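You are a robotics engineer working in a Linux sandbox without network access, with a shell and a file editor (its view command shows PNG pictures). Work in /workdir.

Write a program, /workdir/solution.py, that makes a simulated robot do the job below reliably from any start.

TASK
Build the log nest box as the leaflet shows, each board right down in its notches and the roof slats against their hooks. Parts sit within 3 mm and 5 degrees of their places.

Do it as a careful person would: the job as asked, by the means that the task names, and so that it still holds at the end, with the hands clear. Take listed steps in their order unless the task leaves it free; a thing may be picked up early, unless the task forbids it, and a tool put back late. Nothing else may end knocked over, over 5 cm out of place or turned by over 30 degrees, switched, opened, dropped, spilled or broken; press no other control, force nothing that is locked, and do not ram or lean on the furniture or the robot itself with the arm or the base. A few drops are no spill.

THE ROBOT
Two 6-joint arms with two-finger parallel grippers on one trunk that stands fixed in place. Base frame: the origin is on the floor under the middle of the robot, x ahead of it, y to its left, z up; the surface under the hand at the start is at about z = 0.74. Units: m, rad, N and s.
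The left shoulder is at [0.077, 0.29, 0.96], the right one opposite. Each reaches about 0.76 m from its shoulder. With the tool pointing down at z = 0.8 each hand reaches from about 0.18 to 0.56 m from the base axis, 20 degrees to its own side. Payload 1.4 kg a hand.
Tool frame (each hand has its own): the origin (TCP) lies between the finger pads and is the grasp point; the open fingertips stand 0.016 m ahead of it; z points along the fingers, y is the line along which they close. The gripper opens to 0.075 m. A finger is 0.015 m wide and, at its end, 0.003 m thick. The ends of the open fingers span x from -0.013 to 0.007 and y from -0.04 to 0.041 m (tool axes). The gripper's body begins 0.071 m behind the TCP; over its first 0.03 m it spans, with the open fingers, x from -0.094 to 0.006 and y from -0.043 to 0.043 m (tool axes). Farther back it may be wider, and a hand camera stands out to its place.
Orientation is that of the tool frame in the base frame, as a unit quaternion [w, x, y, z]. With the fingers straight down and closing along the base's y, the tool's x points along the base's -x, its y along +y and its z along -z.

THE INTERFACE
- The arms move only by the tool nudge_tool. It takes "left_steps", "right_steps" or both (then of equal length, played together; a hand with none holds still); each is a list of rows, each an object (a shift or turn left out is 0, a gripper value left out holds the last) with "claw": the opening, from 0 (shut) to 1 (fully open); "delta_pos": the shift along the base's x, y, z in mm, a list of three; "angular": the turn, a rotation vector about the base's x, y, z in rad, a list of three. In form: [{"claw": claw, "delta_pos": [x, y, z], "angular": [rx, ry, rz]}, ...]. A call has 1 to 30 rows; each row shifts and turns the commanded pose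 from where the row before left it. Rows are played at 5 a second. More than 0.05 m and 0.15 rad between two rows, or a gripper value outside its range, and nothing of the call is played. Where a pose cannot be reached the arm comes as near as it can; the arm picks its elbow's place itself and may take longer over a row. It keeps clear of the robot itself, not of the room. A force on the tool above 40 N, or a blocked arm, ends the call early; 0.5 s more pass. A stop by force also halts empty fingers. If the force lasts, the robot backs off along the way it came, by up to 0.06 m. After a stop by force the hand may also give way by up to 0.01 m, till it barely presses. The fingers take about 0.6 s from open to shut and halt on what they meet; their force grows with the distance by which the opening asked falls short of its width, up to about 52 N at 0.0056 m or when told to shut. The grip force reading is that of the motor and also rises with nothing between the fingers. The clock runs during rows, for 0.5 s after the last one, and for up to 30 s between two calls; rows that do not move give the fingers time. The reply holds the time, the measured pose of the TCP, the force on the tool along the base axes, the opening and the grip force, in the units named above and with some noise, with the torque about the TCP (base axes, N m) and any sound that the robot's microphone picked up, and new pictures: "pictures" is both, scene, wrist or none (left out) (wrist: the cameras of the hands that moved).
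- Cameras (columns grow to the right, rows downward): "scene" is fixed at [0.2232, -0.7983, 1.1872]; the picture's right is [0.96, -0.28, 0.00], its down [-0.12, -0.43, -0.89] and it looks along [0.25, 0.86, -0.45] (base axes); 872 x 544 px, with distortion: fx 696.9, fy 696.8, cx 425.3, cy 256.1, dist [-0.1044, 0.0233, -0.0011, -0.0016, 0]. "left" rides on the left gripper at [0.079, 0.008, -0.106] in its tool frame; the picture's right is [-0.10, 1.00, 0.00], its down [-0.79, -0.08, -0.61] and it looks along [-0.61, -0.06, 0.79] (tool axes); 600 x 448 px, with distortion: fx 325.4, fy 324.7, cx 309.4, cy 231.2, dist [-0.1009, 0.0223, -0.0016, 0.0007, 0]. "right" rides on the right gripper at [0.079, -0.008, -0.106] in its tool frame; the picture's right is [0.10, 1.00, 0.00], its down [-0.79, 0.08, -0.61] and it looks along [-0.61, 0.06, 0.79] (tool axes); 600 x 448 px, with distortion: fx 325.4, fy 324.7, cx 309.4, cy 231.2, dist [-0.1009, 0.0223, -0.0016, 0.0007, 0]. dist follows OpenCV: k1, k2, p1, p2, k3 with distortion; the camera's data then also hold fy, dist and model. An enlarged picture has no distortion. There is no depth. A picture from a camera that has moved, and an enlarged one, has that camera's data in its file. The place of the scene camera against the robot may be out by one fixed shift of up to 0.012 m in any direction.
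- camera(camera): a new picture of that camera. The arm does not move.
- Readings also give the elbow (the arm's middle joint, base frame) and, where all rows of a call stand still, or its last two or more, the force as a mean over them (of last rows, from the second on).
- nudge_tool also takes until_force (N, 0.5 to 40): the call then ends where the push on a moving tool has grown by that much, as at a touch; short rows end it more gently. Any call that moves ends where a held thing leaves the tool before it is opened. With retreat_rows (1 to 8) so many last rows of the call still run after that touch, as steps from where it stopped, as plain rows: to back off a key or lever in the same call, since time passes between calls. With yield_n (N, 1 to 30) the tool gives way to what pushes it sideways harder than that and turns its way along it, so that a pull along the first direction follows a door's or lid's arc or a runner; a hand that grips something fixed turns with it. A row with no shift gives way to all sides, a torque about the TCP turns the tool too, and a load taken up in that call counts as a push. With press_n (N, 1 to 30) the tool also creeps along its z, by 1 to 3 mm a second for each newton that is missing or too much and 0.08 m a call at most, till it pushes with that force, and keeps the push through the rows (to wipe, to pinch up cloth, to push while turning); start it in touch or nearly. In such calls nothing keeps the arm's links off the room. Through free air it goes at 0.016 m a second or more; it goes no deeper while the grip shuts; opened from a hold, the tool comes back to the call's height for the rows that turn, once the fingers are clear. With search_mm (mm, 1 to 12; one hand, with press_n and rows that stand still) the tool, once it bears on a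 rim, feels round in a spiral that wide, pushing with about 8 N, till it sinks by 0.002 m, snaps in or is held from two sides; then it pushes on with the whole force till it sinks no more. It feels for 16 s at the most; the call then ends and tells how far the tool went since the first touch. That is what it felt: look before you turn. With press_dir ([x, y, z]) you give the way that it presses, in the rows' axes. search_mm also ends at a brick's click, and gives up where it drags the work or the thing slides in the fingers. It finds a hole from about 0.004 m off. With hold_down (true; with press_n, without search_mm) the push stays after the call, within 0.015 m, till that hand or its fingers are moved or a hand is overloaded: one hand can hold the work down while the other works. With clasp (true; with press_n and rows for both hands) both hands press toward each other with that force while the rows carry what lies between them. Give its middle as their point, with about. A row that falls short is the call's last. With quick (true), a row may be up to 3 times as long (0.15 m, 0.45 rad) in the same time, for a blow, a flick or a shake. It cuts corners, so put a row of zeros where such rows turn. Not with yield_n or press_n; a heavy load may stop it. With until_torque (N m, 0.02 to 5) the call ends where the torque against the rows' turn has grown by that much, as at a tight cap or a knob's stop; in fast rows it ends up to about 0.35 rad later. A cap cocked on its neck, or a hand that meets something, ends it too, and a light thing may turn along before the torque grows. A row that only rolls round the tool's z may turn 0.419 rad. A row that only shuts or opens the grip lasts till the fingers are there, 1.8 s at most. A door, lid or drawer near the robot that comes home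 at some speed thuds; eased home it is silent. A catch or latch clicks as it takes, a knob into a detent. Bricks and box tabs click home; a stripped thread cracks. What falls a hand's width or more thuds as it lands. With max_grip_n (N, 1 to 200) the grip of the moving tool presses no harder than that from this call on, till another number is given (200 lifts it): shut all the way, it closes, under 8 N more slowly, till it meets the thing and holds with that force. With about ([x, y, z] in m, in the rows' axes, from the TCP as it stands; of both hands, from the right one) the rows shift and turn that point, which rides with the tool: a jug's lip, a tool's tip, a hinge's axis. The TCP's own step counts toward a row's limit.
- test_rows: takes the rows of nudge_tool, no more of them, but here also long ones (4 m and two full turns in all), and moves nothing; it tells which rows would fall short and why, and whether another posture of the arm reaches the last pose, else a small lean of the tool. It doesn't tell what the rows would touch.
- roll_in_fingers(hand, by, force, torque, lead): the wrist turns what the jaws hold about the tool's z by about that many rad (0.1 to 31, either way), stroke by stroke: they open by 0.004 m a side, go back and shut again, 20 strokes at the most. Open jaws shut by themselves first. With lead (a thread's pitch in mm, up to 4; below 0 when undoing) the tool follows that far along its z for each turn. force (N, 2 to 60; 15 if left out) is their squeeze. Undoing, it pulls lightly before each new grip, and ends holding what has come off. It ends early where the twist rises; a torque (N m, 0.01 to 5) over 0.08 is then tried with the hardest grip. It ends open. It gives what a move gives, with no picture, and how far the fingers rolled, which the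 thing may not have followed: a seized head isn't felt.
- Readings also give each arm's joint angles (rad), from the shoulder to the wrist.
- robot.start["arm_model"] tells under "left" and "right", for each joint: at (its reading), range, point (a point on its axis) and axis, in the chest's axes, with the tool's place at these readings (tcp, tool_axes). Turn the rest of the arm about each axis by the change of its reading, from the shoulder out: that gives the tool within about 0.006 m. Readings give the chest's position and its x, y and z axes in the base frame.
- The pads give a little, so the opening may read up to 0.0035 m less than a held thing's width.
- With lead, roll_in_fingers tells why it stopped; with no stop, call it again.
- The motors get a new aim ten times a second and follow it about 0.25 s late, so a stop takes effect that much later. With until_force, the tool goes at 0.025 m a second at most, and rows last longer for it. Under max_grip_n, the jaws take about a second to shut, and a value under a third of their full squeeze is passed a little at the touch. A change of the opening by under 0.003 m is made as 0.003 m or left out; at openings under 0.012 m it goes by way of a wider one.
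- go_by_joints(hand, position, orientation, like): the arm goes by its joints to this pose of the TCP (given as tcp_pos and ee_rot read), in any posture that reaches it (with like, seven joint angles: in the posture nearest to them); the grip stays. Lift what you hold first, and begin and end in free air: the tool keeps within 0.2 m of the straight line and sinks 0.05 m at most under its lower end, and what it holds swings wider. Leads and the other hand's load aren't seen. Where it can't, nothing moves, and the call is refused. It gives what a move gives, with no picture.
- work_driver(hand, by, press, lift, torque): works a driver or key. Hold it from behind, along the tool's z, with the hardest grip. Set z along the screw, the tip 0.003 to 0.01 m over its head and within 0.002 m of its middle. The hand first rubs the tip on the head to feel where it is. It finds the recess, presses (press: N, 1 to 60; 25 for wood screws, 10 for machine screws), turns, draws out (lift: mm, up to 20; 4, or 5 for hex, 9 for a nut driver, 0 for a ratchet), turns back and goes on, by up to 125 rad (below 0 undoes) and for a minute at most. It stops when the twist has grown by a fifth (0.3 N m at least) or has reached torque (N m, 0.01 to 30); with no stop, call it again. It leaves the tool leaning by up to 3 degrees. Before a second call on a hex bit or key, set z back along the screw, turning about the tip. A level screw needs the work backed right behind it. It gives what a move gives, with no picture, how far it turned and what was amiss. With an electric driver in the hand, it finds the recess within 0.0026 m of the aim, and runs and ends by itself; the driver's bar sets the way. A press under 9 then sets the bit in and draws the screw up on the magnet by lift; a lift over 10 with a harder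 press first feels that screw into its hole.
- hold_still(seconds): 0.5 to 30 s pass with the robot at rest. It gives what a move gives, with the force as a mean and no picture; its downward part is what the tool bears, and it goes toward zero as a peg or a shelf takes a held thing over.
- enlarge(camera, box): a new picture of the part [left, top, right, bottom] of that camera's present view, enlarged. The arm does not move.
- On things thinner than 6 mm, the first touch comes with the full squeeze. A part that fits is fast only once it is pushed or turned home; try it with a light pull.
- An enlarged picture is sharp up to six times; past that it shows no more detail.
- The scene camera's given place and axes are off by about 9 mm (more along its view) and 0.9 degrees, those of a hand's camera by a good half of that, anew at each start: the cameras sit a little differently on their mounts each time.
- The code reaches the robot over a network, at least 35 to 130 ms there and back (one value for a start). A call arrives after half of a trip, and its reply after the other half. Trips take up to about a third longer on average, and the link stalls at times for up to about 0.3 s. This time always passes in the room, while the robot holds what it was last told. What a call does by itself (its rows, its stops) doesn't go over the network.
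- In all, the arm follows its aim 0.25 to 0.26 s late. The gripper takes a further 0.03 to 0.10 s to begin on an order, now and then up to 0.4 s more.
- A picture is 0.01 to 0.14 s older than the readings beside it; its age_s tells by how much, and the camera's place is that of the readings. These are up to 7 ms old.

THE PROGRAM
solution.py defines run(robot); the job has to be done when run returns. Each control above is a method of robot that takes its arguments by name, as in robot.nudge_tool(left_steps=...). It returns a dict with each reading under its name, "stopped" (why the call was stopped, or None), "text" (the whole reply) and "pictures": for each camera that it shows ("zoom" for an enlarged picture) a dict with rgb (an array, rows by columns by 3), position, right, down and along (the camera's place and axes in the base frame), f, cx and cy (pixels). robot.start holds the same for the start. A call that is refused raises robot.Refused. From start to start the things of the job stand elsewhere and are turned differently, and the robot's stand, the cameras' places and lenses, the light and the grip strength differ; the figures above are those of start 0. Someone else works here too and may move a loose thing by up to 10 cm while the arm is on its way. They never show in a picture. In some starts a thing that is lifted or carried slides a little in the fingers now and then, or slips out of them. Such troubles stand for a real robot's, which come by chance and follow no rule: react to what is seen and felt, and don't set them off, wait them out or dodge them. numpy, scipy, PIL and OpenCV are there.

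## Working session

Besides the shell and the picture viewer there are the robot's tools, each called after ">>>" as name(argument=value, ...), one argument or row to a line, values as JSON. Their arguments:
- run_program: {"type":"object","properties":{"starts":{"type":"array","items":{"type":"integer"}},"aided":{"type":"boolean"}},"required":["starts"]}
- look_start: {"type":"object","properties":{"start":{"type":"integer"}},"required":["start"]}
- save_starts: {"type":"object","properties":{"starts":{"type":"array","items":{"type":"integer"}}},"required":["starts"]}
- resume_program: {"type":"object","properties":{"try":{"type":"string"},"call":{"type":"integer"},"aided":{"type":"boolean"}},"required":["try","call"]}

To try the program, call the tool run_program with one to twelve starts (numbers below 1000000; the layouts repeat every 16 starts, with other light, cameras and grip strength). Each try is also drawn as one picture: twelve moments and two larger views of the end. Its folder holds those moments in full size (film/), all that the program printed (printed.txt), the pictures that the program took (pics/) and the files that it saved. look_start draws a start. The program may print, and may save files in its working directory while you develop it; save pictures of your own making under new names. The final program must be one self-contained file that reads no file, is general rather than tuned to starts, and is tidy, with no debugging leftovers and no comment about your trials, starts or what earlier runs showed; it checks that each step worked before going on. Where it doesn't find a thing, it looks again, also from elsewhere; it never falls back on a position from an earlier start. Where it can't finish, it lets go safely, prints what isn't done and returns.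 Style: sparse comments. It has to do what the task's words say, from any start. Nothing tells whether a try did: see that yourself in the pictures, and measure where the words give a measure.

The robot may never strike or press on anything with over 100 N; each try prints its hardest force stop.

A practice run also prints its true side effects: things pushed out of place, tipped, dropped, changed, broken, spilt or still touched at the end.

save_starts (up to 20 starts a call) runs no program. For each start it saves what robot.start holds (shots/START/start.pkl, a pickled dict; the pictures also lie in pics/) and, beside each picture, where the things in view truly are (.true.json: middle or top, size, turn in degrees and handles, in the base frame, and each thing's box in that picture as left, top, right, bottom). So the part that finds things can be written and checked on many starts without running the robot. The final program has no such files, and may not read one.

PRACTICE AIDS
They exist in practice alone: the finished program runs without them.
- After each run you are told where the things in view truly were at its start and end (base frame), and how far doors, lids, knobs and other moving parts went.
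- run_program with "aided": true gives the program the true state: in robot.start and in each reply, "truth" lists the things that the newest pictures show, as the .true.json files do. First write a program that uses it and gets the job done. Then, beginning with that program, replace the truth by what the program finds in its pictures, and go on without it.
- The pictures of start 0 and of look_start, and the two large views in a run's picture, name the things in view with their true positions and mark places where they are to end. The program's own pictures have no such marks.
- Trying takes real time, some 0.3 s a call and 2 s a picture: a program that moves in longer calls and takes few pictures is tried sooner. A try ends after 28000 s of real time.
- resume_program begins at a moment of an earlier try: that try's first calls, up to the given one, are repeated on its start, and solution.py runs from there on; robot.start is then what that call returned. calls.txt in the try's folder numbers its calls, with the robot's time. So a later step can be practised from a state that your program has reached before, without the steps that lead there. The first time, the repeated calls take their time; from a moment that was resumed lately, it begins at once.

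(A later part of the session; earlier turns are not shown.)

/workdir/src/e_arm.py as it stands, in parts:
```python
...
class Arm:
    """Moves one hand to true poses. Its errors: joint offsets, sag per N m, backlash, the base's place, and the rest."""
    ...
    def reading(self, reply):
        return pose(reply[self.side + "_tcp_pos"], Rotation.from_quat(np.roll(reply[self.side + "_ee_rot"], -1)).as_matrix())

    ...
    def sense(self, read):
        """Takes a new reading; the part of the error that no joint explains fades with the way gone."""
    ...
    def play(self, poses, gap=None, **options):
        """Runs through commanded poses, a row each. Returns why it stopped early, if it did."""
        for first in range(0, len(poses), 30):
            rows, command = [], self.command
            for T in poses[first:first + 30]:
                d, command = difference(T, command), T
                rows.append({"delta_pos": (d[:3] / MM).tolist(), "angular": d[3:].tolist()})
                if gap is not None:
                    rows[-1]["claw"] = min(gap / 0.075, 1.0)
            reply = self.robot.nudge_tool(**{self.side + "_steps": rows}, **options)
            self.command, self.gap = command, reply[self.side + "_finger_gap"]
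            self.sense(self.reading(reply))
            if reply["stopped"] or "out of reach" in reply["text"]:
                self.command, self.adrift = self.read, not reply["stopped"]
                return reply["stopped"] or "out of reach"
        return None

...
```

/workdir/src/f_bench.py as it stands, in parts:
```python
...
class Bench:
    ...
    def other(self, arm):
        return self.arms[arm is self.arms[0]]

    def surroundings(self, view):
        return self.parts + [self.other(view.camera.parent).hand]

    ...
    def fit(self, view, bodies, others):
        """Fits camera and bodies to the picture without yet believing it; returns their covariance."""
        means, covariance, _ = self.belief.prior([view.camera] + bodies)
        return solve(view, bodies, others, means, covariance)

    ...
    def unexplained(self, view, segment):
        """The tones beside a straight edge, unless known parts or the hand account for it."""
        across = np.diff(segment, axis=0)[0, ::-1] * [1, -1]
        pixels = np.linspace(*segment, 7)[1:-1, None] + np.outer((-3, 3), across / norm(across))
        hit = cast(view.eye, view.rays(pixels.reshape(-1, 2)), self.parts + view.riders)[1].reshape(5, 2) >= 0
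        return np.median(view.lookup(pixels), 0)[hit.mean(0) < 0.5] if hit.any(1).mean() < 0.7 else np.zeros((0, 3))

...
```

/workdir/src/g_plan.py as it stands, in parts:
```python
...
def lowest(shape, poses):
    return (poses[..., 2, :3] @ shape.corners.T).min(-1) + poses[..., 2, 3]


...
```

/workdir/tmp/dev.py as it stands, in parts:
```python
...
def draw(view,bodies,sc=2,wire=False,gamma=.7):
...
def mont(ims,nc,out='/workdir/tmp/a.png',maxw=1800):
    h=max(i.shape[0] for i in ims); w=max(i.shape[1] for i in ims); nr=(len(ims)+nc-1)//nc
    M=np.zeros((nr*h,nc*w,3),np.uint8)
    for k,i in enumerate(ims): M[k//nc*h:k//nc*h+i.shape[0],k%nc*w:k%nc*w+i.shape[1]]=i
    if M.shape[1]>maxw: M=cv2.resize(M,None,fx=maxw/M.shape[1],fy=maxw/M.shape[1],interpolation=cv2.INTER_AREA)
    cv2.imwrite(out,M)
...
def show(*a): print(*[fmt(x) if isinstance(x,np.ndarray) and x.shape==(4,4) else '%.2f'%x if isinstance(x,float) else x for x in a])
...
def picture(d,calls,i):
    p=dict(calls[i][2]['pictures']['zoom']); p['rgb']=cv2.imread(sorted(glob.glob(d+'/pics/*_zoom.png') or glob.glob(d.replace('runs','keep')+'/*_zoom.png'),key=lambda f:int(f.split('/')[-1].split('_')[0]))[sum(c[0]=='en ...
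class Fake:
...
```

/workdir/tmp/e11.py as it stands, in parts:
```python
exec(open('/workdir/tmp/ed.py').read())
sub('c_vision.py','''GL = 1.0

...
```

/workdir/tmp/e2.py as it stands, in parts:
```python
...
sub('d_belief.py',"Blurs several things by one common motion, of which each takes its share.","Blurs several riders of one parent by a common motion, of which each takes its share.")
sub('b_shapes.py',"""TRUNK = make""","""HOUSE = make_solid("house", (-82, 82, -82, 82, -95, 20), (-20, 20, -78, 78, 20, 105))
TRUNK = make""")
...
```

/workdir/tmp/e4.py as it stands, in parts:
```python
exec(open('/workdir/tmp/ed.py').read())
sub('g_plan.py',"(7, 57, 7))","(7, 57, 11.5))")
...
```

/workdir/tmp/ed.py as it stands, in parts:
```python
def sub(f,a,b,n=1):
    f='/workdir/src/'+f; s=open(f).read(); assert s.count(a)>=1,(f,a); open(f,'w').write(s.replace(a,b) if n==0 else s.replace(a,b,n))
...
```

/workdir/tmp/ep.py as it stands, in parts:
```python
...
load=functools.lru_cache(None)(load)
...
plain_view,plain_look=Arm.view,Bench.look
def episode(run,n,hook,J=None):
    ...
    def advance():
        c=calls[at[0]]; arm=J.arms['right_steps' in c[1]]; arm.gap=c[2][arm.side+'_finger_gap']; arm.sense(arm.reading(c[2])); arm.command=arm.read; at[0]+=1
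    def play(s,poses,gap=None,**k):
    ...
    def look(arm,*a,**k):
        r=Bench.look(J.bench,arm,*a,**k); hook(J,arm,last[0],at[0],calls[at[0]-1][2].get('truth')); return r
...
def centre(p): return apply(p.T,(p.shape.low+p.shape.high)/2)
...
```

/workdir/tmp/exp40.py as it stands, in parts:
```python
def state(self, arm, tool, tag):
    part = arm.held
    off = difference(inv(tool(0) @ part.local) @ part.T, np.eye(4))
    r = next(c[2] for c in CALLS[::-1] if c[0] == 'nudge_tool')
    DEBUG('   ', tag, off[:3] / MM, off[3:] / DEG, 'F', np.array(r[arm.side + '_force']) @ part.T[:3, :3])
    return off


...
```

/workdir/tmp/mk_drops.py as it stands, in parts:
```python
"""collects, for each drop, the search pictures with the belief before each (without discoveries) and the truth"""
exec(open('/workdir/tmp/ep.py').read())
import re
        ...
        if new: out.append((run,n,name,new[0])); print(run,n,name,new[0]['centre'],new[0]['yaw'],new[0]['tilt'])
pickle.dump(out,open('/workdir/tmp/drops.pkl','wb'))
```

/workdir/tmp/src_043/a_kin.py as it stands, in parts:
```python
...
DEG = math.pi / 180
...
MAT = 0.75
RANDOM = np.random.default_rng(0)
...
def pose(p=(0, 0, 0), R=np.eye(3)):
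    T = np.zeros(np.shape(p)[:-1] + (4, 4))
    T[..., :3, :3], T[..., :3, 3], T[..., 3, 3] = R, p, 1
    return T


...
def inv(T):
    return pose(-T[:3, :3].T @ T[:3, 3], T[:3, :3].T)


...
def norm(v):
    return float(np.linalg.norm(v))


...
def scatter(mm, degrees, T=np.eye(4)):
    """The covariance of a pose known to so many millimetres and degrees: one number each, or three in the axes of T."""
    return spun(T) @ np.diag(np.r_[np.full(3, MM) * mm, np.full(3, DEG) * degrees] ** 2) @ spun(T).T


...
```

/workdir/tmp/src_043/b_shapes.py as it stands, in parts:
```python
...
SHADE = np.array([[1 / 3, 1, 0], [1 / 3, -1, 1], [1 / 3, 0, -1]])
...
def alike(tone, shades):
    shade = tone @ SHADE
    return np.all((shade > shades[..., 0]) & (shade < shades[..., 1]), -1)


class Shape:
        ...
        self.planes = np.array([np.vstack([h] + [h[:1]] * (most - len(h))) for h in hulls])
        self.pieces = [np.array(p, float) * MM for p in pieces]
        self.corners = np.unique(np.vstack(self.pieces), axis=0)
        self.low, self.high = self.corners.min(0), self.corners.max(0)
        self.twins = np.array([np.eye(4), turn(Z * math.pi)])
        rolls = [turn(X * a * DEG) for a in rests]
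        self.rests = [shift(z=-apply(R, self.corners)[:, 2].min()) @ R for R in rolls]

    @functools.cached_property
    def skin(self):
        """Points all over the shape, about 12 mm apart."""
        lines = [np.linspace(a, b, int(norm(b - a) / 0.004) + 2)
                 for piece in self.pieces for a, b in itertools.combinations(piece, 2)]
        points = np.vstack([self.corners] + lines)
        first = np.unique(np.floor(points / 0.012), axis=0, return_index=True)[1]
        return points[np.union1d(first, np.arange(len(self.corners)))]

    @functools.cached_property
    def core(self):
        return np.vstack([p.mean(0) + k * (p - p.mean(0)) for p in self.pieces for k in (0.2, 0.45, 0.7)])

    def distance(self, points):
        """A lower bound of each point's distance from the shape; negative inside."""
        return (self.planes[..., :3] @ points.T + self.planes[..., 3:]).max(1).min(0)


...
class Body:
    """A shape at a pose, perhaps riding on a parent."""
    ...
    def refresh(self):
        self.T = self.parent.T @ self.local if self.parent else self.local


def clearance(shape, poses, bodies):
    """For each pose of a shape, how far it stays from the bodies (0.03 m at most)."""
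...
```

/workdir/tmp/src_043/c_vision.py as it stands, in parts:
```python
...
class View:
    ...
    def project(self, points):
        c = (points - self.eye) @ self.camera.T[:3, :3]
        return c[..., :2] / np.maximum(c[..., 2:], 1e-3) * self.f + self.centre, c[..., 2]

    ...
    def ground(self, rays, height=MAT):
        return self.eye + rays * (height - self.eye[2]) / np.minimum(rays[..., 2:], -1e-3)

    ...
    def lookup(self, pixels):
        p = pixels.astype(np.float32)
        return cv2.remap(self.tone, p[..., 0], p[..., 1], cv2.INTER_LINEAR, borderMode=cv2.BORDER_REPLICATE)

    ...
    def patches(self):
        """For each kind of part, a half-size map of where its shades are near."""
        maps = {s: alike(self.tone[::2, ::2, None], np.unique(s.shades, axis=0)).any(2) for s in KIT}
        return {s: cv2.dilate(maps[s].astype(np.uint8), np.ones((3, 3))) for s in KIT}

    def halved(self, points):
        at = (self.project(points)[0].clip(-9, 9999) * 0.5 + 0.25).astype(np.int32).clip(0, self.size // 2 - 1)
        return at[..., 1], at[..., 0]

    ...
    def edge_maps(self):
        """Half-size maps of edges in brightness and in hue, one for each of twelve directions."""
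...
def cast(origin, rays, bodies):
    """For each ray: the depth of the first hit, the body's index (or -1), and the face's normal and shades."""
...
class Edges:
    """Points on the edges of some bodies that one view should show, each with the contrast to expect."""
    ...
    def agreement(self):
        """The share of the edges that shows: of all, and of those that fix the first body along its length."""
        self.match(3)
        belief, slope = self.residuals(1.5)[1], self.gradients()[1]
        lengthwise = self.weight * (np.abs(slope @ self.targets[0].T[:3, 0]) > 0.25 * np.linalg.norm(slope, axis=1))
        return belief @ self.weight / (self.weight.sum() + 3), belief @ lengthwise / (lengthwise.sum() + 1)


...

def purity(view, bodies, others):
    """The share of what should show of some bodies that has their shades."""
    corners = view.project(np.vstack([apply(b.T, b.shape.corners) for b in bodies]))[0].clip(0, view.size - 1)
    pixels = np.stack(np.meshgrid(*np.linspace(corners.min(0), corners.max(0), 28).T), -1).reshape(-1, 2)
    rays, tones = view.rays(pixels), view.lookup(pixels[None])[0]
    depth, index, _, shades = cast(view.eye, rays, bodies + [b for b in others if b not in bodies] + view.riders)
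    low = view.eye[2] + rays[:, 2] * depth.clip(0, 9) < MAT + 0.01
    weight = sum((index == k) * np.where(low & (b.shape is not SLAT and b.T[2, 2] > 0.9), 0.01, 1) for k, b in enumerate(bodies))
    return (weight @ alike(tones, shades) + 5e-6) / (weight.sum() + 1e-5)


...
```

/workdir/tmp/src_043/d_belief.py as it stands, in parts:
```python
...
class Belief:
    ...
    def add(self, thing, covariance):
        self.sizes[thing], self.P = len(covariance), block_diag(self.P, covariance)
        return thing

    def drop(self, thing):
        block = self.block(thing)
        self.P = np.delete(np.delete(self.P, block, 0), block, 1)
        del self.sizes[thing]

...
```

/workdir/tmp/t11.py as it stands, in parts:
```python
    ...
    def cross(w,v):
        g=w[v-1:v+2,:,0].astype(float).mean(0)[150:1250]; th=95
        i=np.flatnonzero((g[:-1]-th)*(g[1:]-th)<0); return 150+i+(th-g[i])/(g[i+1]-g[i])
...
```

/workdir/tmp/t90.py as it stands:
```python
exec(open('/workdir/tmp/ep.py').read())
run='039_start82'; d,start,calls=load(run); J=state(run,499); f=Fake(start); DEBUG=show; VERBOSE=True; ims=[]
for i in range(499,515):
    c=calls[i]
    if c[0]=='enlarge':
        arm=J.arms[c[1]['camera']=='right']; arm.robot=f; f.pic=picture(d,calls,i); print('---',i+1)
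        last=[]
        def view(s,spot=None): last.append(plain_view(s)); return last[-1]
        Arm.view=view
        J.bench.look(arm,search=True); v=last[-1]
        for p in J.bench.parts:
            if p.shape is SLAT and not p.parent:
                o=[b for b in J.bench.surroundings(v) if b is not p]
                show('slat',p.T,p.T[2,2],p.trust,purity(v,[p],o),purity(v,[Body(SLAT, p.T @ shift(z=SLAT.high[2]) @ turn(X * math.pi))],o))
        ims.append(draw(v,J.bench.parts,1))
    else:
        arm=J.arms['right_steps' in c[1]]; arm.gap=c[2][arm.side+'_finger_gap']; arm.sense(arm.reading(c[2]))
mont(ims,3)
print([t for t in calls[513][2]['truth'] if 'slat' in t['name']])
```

View /workdir/tmp/a.png

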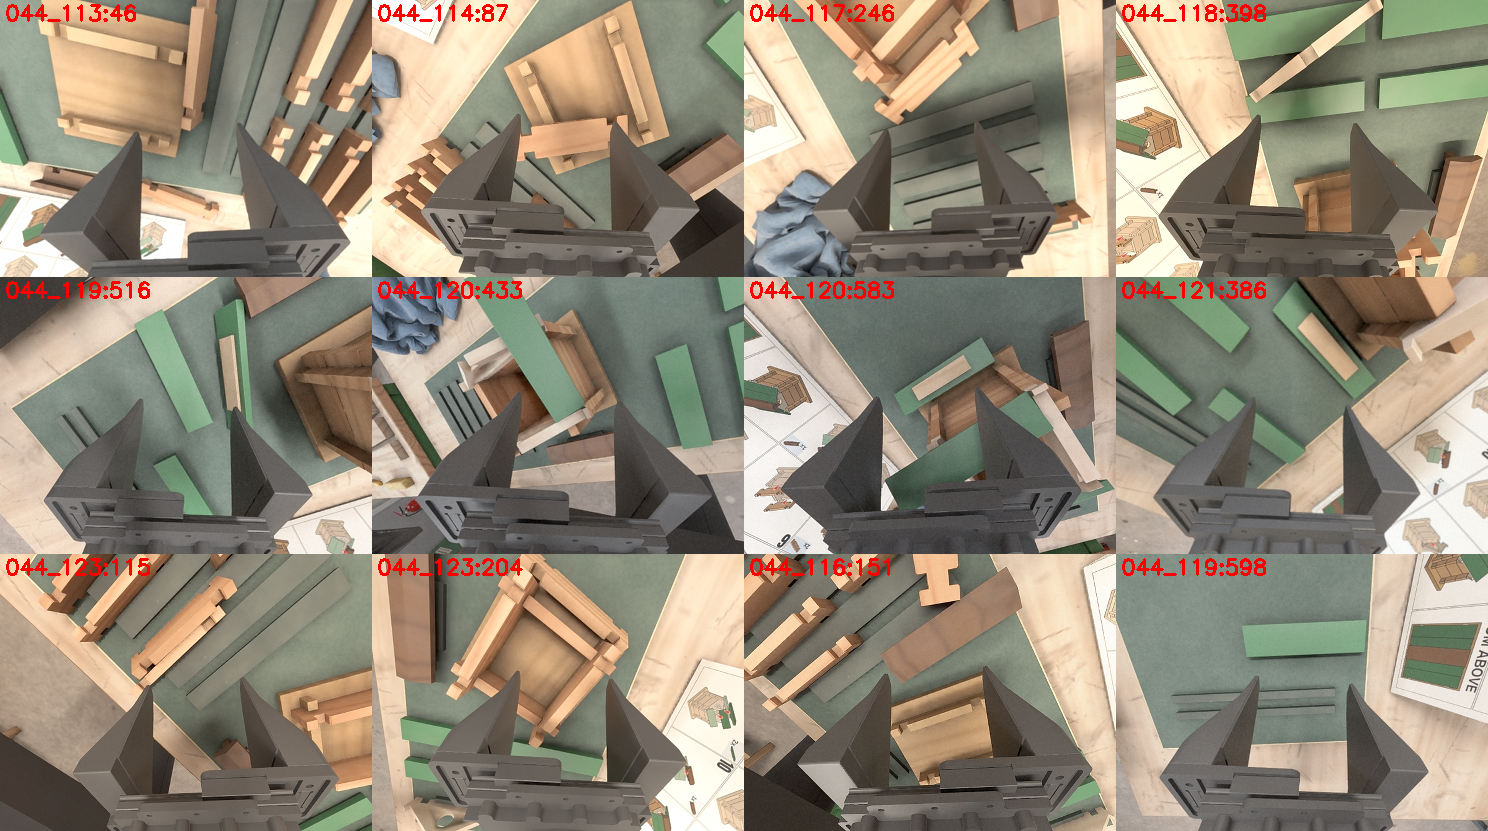

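```bash
cd /workdir && cp -r src tmp/src_044b && cat > tmp/e5.py <<'E'
exec(open('/workdir/tmp/ed.py').read())
sub('b_shapes.py','''    @functools.cached_property
    def core(self):''','''    @functools.cached_property
    def rim(self):
        """The edges, cut into stretches of up to 14 mm."""
        cuts = [np.linspace(a, b, int(norm(b - a) / 0.014) + 2) for a, b in self.edges if norm(b - a) > 0.006]
        return np.vstack([np.stack([c[:-1], c[1:]], 1) for c in cuts])

    @functools.cached_property
    def core(self):''')
sub('c_vision.py','''def purity(view''','''def tumbled_guesses(view, segments, shape, count):
    """Random poses, at any tilt and height, that lay a long edge of a shape on one of some straight edges in the picture."""
    def unit(v):
        return v / np.linalg.norm(v, axis=-1, keepdims=True)

    def frames(origin, x, y):
        return pose(origin, np.stack([x, y, np.cross(x, y)], -1))

    long = [(a, b) for a, b in shape.edges if norm(b - a) > 0.07]
    long += [(b, a) for a, b in long]
    local = np.array([inv(frames((a + b) / 2, unit(b - a), Y)) for a, b in long])
    which, rays = RANDOM.integers(len(long), size=count), view.rays(RANDOM.choice(segments, count))
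    ends = view.ground(rays, MAT + RANDOM.exponential(0.045, (count, 1, 1)) % 0.2)
    spare = np.linalg.norm(np.diff(long, axis=1)[which, 0], axis=1) - np.linalg.norm(ends[:, 1] - ends[:, 0], axis=1)
    slide = np.outer(spare * RANDOM.uniform(-1, 1, count).clip(-0.5, 0.5), X)
    angles = np.c_[RANDOM.standard_cauchy(count) * 3 * DEG, RANDOM.uniform(0, 2 * math.pi, count)]
    lines = frames(ends.mean(1), unit(ends[:, 1] - ends[:, 0]), unit(np.cross(rays[:, 0], rays[:, 1])))
    return lines @ pose(slide, Rotation.from_euler("YX", angles).as_matrix()) @ local[which]


class Seeker:
    """Seeks a shape in any pose, by the edges and shades in a picture that the known bodies do not account for."""

    def __init__(self, view, shape, others):
        self.view, self.shape, self.others = view, shape, others
        size = view.edge_maps.shape[1:]
        pixels = np.indices(size)[::-1].reshape(2, -1).T * 2 + 0.5
        self.depth = cast(view.eye, view.rays(pixels), others + view.riders)[0].reshape(size)
        self.depth[[0, -1]] = self.depth[:, [0, -1]] = 0
        known = np.zeros(size, np.uint8)
        known[view.halved(Edges(view, others, spacing=2.0).points())] = 1
        self.maps = np.minimum(view.edge_maps.reshape(4, 6, *size).max(0) - 0.13, 0.3 - 0.25 * cv2.dilate(known, np.ones((3, 3))))

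    def scores(self, poses):
        view, shape, R, origin = self.view, self.shape, poses[:, :3, :3].transpose(0, 2, 1), poses[:, None, :3, 3]
        middles = shape.rim.mean(1)
        toward = middles + 0.01 * ((view.eye - origin) @ poses[:, :3, :3] - middles)
        facing = shape.distance(toward.reshape(-1, 3)).reshape(len(poses), -1) > 0.0002
        step = view.project(shape.rim[:, 1] @ R + origin)[0] - view.project(shape.rim[:, 0] @ R + origin)[0]
        direction = np.round(np.arctan2(step[..., 0], -step[..., 1]) / (30 * DEG)).astype(int) % 6
        points = np.vstack([middles, shape.core[::3]]) @ R + origin
        at, depth, n = view.halved(points), view.project(points)[1], len(middles)
        shown = depth < self.depth[at] + 0.004
        edges = self.maps[direction, at[0][:, :n], at[1][:, :n]] * np.linalg.norm(step, axis=2) * depth[:, :n] / view.f
        return (edges * facing * shown[:, :n]).sum(1) - 0.1 * (shown & (view.patches[shape][at] == 0))[:, n:].mean(1)

    def best(self, poses, count, apart):
        """The poses that score highest, of those that rest on something and differ from each other."""
        poses = poses[lowest(self.shape, poses) > MAT - 0.008]
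        scores = np.concatenate([self.scores(some) for some in np.array_split(poses, 1 + len(poses) // 1000)])
        order = np.argsort(-scores)[:1500]
        room = clearance(self.shape, poses[order], self.others)
        order = order[(room > -0.005) & ((room < 0.01) | (lowest(self.shape, poses[order]) < MAT + 0.015))]
        marks = np.sort(poses[order, :3, :3] @ self.shape.corners.T, -1)[..., ::5] + poses[order, :3, 3:]
        chosen = []
        while len(order) and len(chosen) < count:
            chosen.append(order[0])
            far = np.abs(marks - marks[0]).max((1, 2)) > apart
            order, marks = order[far], marks[far]
        self.last = scores[chosen]
        return poses[chosen]

    def seek(self, segments):
        poses = self.best(tumbled_guesses(self.view, segments, self.shape, 60000), 50, 0.012)
        for size, count in ((1.0, 25), (0.6, 16), (0.3, 10)):
            steps = RANDOM.standard_normal((len(poses), 200, 7)) * size * RANDOM.uniform(0, 1, (200, 1))
            moves = 0.003 * steps[..., :3] + 0.04 * steps[..., 6:] * (poses[:, None, :3, 3] - self.view.eye)
            turns = Rotation.from_rotvec(steps[..., 3:6].reshape(-1, 3) * [0.2, 0.05, 0.05]).as_matrix().reshape(-1, 200, 3, 3)
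            poses = self.best(pose(poses[:, None, :3, 3] + moves, poses[:, None, :3, :3] @ turns).reshape(-1, 4, 4), count, 0.008)
        return poses


def purity(view''')
E
python tmp/e5.py && cat > tmp/mk_views.py <<'E'
"""for each drop: the views of the search with the belief (lost part absent) and the true pose in my frame"""
exec(open('/workdir/tmp/ep.py').read())
import copy
def replay(run,n,hook,most=5):
    d,start,calls=load(run); J=state(run,n); f=Fake(start); k=0
    for i in range(n,len(calls)):
        c=calls[i]
        if isinstance(c[2],str): continue
        if c[0]=='enlarge':
            arm=J.arms[c[1]['camera']=='right']; arm.robot=f; f.pic=picture(d,calls,i); last=[]
            def view(s,spot=None): last.append(plain_view(s)); return last[-1]
            Arm.view=view
            if hook(J,arm,last,i+1,c[2].get('truth',[])): return
            k+=1
            if k>=most: return
        else:
            arm=J.arms['right_steps' in c[1] or c[1].get('hand')=='right']
            if c[0]=='nudge_tool' and any(r.get('claw')==0 for kk,v in c[1].items() if 'steps' in kk for r in v): return
            arm.gap=c[2][arm.side+'_finger_gap']; arm.sense(arm.reading(c[2]))
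DROPS=pickle.load(open('/workdir/tmp/drops.pkl','rb'))
def offset(J,truth):
    ds=[]
    for p in J.bench.parts:
        c=[np.array(t['centre']) for t in truth if p.shape.name in t['name']]
        if c: ds.append(min((centre(p)-k for k in c),key=norm))
    ds=[d for d in ds if norm(d)<.03]
    return np.median(ds,0) if ds else np.array([.01,0,0])
E
cat > tmp/t110.py <<'E'
exec(open('/workdir/tmp/mk_views.py').read())
ims=[]
for a in sys.argv[2:]:
    r,n=a.split(':'); run,n,name,t=next(d for d in DROPS if d[0].endswith('start'+r) and d[1]==int(n))
    shape=next(s for s in KIT if s.name==name); print('=====',run,n,name,t['centre'],t['yaw'],t['tilt'])
    def hook(J,arm,last,i,truth):
        B=J.bench; B.look(arm); v=last[-1]; t0=time.time()
        segs=np.array([s for s in v.segments if alike(B.unexplained(v,s),shape.shades[0]).any()])
        if not len(segs): return
        S=Seeker(v,shape,B.surroundings(v)); poses=S.seek(segs); t1=time.time()-t0; off=offset(J,truth); print('--',i,len(segs),'%.1fs'%t1); best=(-9,None)
        for T,sc in list(zip(poses,S.last))[:5]:
            others=B.parts; body=B.belief.add(Body(shape,T),scatter(12,12)); B.fit(v,[body],others); B.fit(v,[body],others)
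            e=Edges(v,[body],others); w,en=e.agreement(); pu=purity(v,[body],others)
            show('  %.0f'%(sc*1000),body.T,'%.2f %.2f %.2f %.0f'%(w,en,pu,e.weight.sum()),(centre(body)-off-t['centre'])*1000)
            if (w*pu-.4)*e.weight.sum()>best[0]: best=((w*pu-.4)*e.weight.sum(),draw(v,[body],1))
            B.belief.drop(body); B.belief.refresh()
        if best[1] is not None: cv2.putText(best[1],a+'/%d'%i,(5,20),0,.7,(0,0,255),2); ims.append(best[1])
    replay(run,n,hook,int(sys.argv[1]))
mont(ims,3)
E
OMP_NUM_THREADS=1 python tmp/t110.py 1 113:44 114:85 117:244 118:396 119:513 120:430 120:581 121:383 123:113
```

```text
===== 044_start113 44 wall board [0.354, 0.094, 0.771] 4.0 19
-- 46 18 2.3s
  143 (364.4 96.6 770.3 | -175.1 tilt 19.3) 0.89 0.64 1.00 74 [ 0.75  0.1  -0.52]
  132 (364.4 96.6 770.5 | -175.1 tilt 19.2) 0.90 0.66 1.00 75 [ 0.73  0.07 -0.26]
  124 (364.3 96.6 770.8 | -175.1 tilt 19.2) 0.90 0.65 0.99 75 [0.62 0.07 0.02]
  118 (361.7 96.6 776.2 | -175.0 tilt 18.7) 0.83 0.53 0.98 90 [-1.92  0.09  5.4 ]
  114 (363.6 96.5 770.7 | -175.0 tilt 19.2) 0.88 0.62 1.00 73 [-0.05  0.   -0.07]
===== 044_start114 85 wall board [0.4, -0.028, 0.788] 42.0 86
-- 87 4 2.1s
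  62 (261.4 -102.3 794.5 | -104.3 tilt 43.4) 0.27 0.00 0.69 34 [-147.92  -80.03    6.68]
  55 (266.3 -104.5 800.0 | -100.5 tilt 20.1) 0.49 0.00 0.69 49 [-143.05  -82.29   12.19]
  53 (264.9 -103.6 799.3 | 77.3 tilt 75.3) 0.71 0.00 0.68 54 [-144.41  -81.33   11.44]
  52 (261.8 -101.4 794.9 | -102.0 tilt 78.3) 0.20 0.00 0.65 56 [-147.49  -79.14    7.07]
  51 (261.1 -105.2 794.6 | -104.8 tilt 39.7) 0.38 0.06 0.69 39 [-148.21  -82.96    6.76]
===== 044_start117 244 wall board [0.408, 0.074, 0.766] 20.0 58
-- 246 29 2.2s
  160 (416.6 76.6 766.1 | 20.1 tilt 57.8) 0.91 0.88 1.00 76 [1.28 0.05 0.05]
  159 (416.4 76.7 766.2 | 20.1 tilt 57.9) 0.91 0.88 1.00 76 [1.11 0.11 0.09]
  156 (416.4 76.6 766.1 | 20.1 tilt 57.8) 0.90 0.88 1.00 78 [ 1.08 -0.    0.05]
  152 (416.5 76.7 766.1 | 20.1 tilt 58.1) 0.91 0.89 1.00 77 [1.2  0.13 0.07]
  147 (416.4 76.7 766.2 | -159.9 tilt 58.2) 0.92 0.89 1.00 77 [1.13 0.16 0.14]
===== 044_start118 396 gable [0.46, -0.257, 0.795] 20.0 0
-- 398 45 2.4s
  110 (662.2 -241.8 763.6 | 93.4 tilt 36.6) 0.43 0.04 0.94 101 [172.07   8.42  -6.32]
  107 (672.2 -235.2 754.6 | 92.8 tilt 39.2) 0.56 0.08 0.90 94 [180.84  16.29 -16.22]
  106 (473.8 -251.8 759.9 | 19.9 tilt 1.5) 0.84 0.61 0.98 92 [ 1.43  0.59 -3.81]
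  106 (668.1 -264.6 756.7 | 95.2 tilt 37.3) 0.34 0.18 0.90 97 [177.98 -16.04 -13.46]
  106 (472.2 -252.3 764.4 | 19.8 tilt 0.1) 0.93 0.70 0.98 89 [0.63 0.3  0.72]
===== 044_start119 513 roof slat [0.32, -0.14, 0.77] 69.0 120
-- 516 16 1.7s
  205 (317.5 -143.2 772.4 | 159.4 tilt 28.9) 0.55 0.40 0.53 106 [-0.66  1.36 -0.04]
  203 (317.5 -141.2 761.3 | 159.7 tilt 19.1) 0.46 0.22 0.53 113 [ -0.86   2.99 -11.34]
  200 (318.7 -133.0 757.3 | -20.8 tilt 88.0) 0.34 0.18 0.84 87 [  1.13  12.9  -12.7 ]
  194 (317.9 -144.2 773.9 | -21.2 tilt 64.7) 0.85 0.57 0.70 103 [0.23 1.43 2.65]
  193 (317.4 -143.4 773.0 | 159.2 tilt 29.8) 0.54 0.40 0.53 109 [-0.73  1.26  0.57]
===== 044_start120 430 roof slat [0.481, 0.173, 0.897] -67.0 35
-- 433 4 1.8s
  175 (603.7 357.2 764.9 | -158.0 tilt 55.5) 0.10 0.02 0.11 72 [ 106.06  179.66 -130.44]
  170 (594.5 346.4 775.2 | -162.9 tilt 58.8) 0.22 0.08 0.17 70 [  96.83  168.99 -120.31]
  169 (599.4 351.6 772.4 | -156.3 tilt 55.4) 0.33 0.05 0.21 83 [ 101.71  174.08 -123.01]
  168 (589.4 334.5 786.4 | -161.1 tilt 64.9) 0.25 0.11 0.17 59 [  91.69  157.16 -109.36]
  168 (602.4 351.3 773.6 | 17.3 tilt 56.9) 0.26 0.00 0.19 72 [ 104.76  173.87 -121.85]
===== 044_start120 581 roof slat [0.415, 0.276, 0.895] -71.0 35
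-- 583 18 1.7s
  210 (692.4 77.1 760.1 | -73.5 tilt 45.9) 0.36 0.09 0.14 64 [ 263.26 -204.46 -132.95]
  207 (681.0 76.7 779.4 | -74.3 tilt 39.3) 0.32 0.00 0.09 57 [ 251.61 -205.16 -113.35]
  204 (673.6 92.9 774.2 | -73.2 tilt 52.5) 0.56 0.17 0.16 126 [ 244.61 -188.73 -119.08]
  204 (680.9 104.6 764.0 | -72.2 tilt 54.0) 0.45 0.21 0.17 82 [ 251.96 -177.07 -129.35]
  203 (675.5 92.5 770.9 | -73.9 tilt 55.0) 0.65 0.17 0.17 123 [ 246.63 -189.09 -122.42]
===== 044_start121 383 roof slat [0.465, -0.13, 0.757] 96.0 180
-- 386 17 1.8s
  182 (477.2 -128.1 758.9 | -173.5 tilt 1.3) 0.91 0.78 0.57 98 [ 0.75  0.11 -0.82]
  182 (476.8 -128.7 767.9 | -173.7 tilt 5.5) 0.68 0.66 0.56 158 [ 0.59 -0.49  8.22]
  169 (476.8 -128.6 768.0 | -173.7 tilt 5.4) 0.67 0.64 0.55 158 [ 0.56 -0.47  8.37]
  161 (476.8 -128.8 768.1 | -173.8 tilt 5.5) 0.67 0.63 0.55 158 [ 0.6  -0.67  8.46]
  156 (476.6 -128.8 768.3 | -173.8 tilt 5.3) 0.65 0.62 0.55 158 [ 0.39 -0.61  8.58]
===== 044_start123 113 wall board [0.422, 0.181, 0.778] -8.0 27
-- 115 25 2.0s
  135 (434.0 182.0 778.6 | -7.8 tilt 26.5) 0.87 0.88 0.99 88 [-2.03 -0.2   0.76]
  127 (434.0 182.1 778.6 | 172.3 tilt 26.6) 0.87 0.88 0.99 88 [-2.   -0.04  0.71]
  126 (433.9 182.0 778.7 | 172.3 tilt 26.5) 0.87 0.88 1.00 88 [-2.09 -0.16  0.81]
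  124 (434.0 181.8 778.7 | 172.2 tilt 26.5) 0.87 0.88 0.99 87 [-2.04 -0.37  0.79]
  118 (433.9 181.9 778.6 | -7.8 tilt 26.5) 0.87 0.88 0.99 88 [-2.1  -0.25  0.74]
```

View /workdir/tmp/a.png

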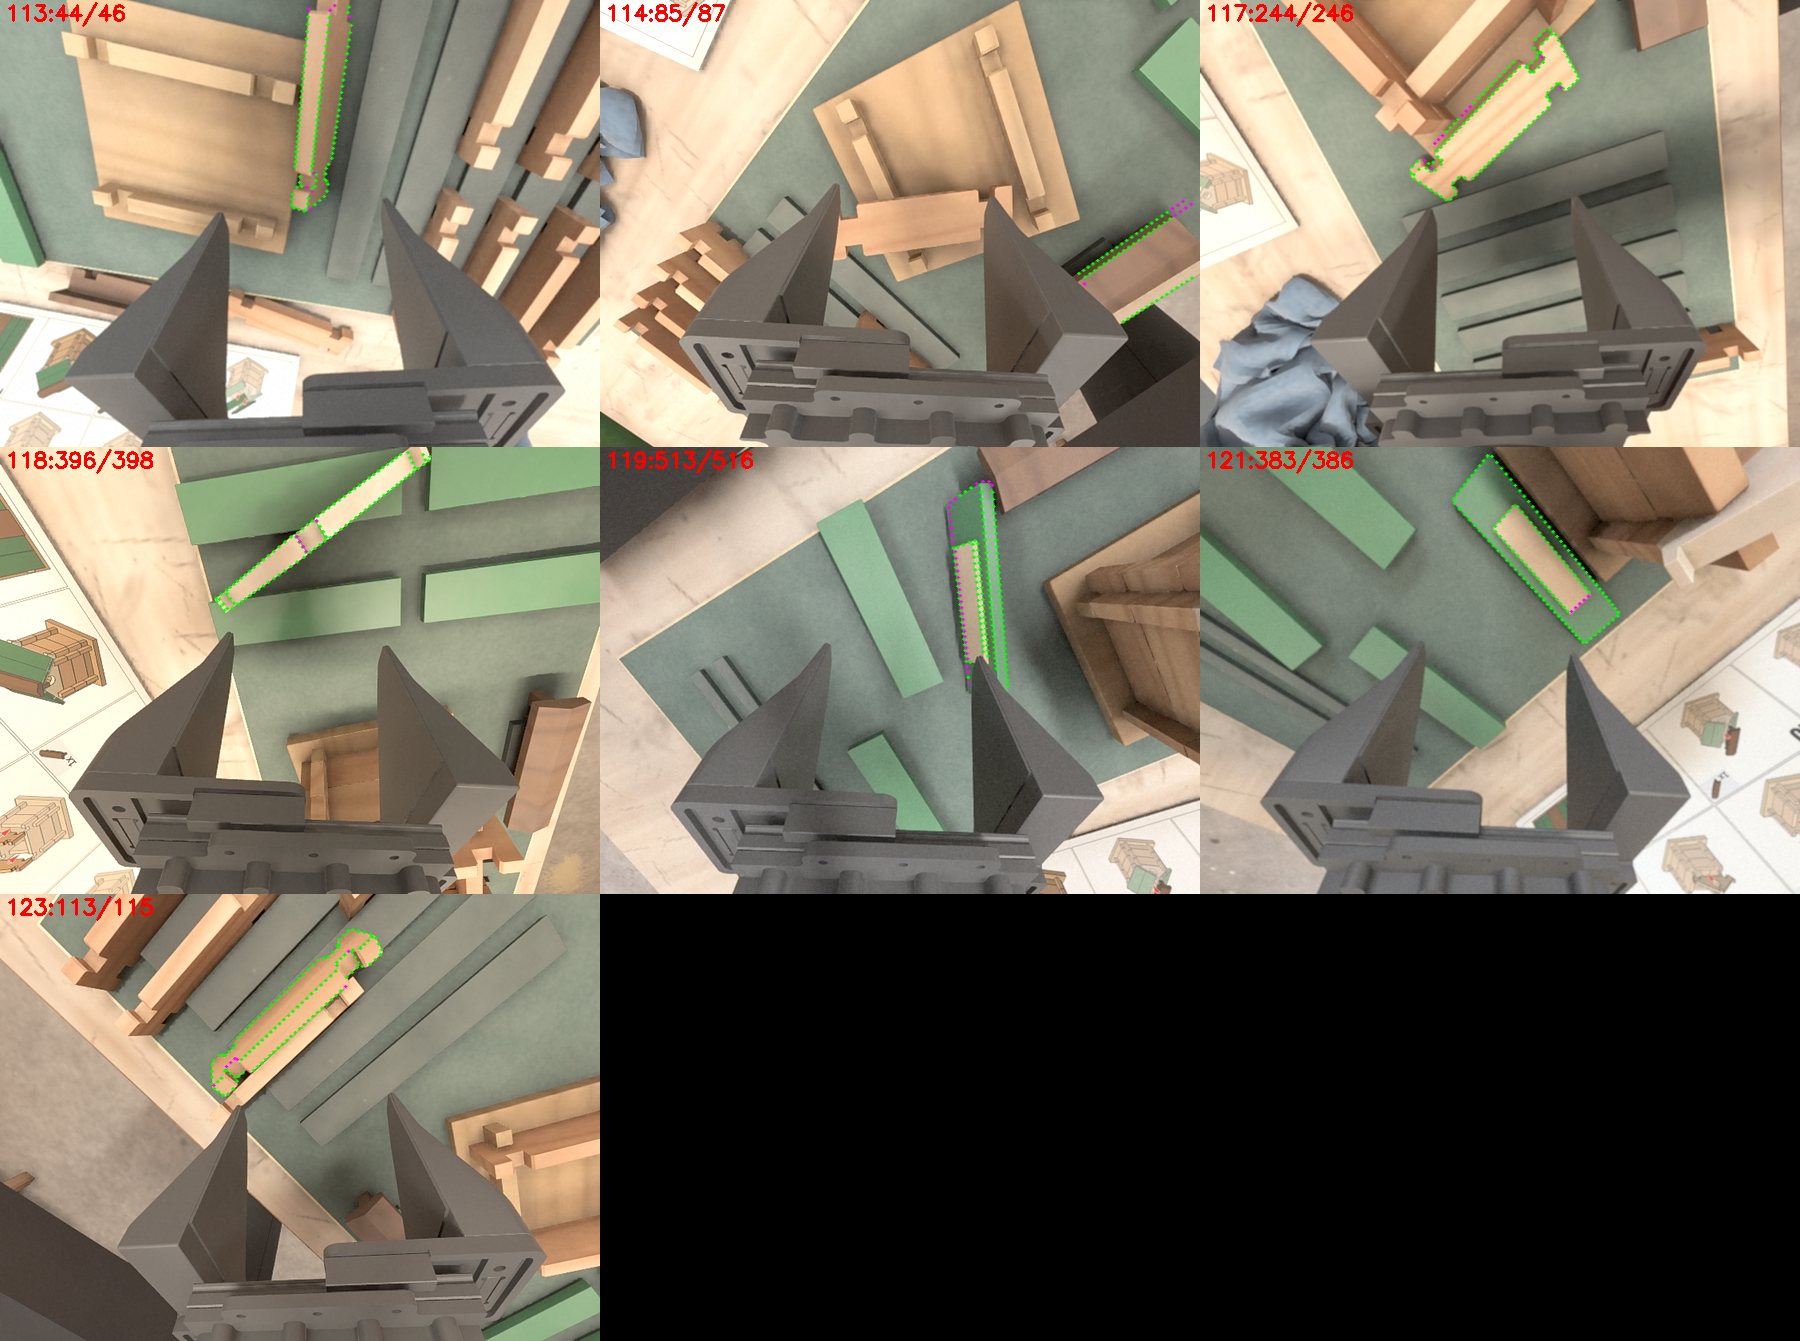

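```bash
cd /workdir && cat > tmp/t111.py <<'E'
exec(open('/workdir/tmp/mk_views.py').read())
for a,px in (('119:513',[(372,130),(368,110),(378,170)]),('120:581',[(320,160),(300,172),(340,148)]),('121:383',[(340,110),(320,85),(360,135)])):
    r,n=a.split(':'); run,n,name,t=next(d for d in DROPS if d[0].endswith('start'+r) and d[1]==int(n))
    def hook(J,arm,last,i,truth):
        B=J.bench; B.look(arm); v=last[-1]; print(a,np.round(v.lookup(np.array([px],float))[0]@SHADE,3).tolist())
    replay(run,n,hook,1)
E
OMP_NUM_THREADS=1 python tmp/t111.py; OMP_NUM_THREADS=1 python tmp/t90.py 2>&1 | grep -v follow | head -40
```

```text
119:513 [[0.328, 0.243, 0.097], [0.351, 0.243, 0.091], [0.304, 0.254, 0.1]]
120:581 [[0.563, 0.262, 0.108], [0.619, 0.249, 0.109], [0.514, 0.277, 0.126]]
121:383 [[0.456, 0.264, 0.125], [0.521, 0.265, 0.117], [0.486, 0.288, 0.141]]
--- 502
  rate roof slat (378.6 -203.6 759.4 | 178.6 tilt 0.0) 0.90 0.79 0.97 107.37
found roof slat (378.6 -203.6 759.4 | 178.6 tilt 0.0) 50.97 0
slat (436.7 -338.3 754.2 | 172.4 tilt 0.1) 1.00 100 1.00 1.00
slat (378.6 -203.6 759.4 | 178.6 tilt 0.0) -1.00 50.97 0.97 0.61
--- 504
slat (436.7 -338.3 754.2 | 172.4 tilt 0.1) 1.00 100 0.96 0.96
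slat (378.4 -203.6 759.4 | 178.5 tilt 0.0) -1.00 84.30 0.97 0.67
--- 506
slat (436.7 -338.3 754.1 | 172.4 tilt 0.1) 1.00 100 0.50 0.50
slat (378.5 -203.6 759.5 | 178.5 tilt 0.0) -1.00 100 0.98 0.72
--- 509
slat (436.7 -338.2 754.1 | 172.4 tilt 0.1) 1.00 100 0.50 0.50
slat (378.5 -203.6 759.5 | 178.5 tilt 0.0) -1.00 100 0.50 0.50
--- 512
slat (436.7 -338.2 754.1 | 172.4 tilt 0.1) 1.00 100 1.00 0.66
slat (378.6 -203.5 759.5 | 178.5 tilt 0.1) -1.00 100 0.90 0.53
--- 514
slat (436.7 -338.2 754.1 | 172.4 tilt 0.1) 1.00 100 0.95 0.67
slat (378.7 -203.5 759.5 | 178.5 tilt 0.0) -1.00 100 0.99 0.72
[{'name': 'green roof slat', 'centre': [0.362, -0.209, 0.757], 'size': [0.038, 0.152, 0.014], 'yaw': 88.0, 'tilt': 180, 'foot_top_z': [0.75, 0.764]}, {'name': 'green roof slat', 'centre': [0.403, -0.01, 0.895], 'size': [0.038, 0.152, 0.014], 'yaw': -84.0, 'tilt': 35, 'foot_top_z': [0.879, 0.912]}, {'name': 'green roof slat', 'centre': [0.416, -0.125, 0.895], 'size': [0.038, 0.152, 0.014], 'yaw': -84.0, 'tilt': 35, 'foot_top_z': [0.879, 0.912]}]
```

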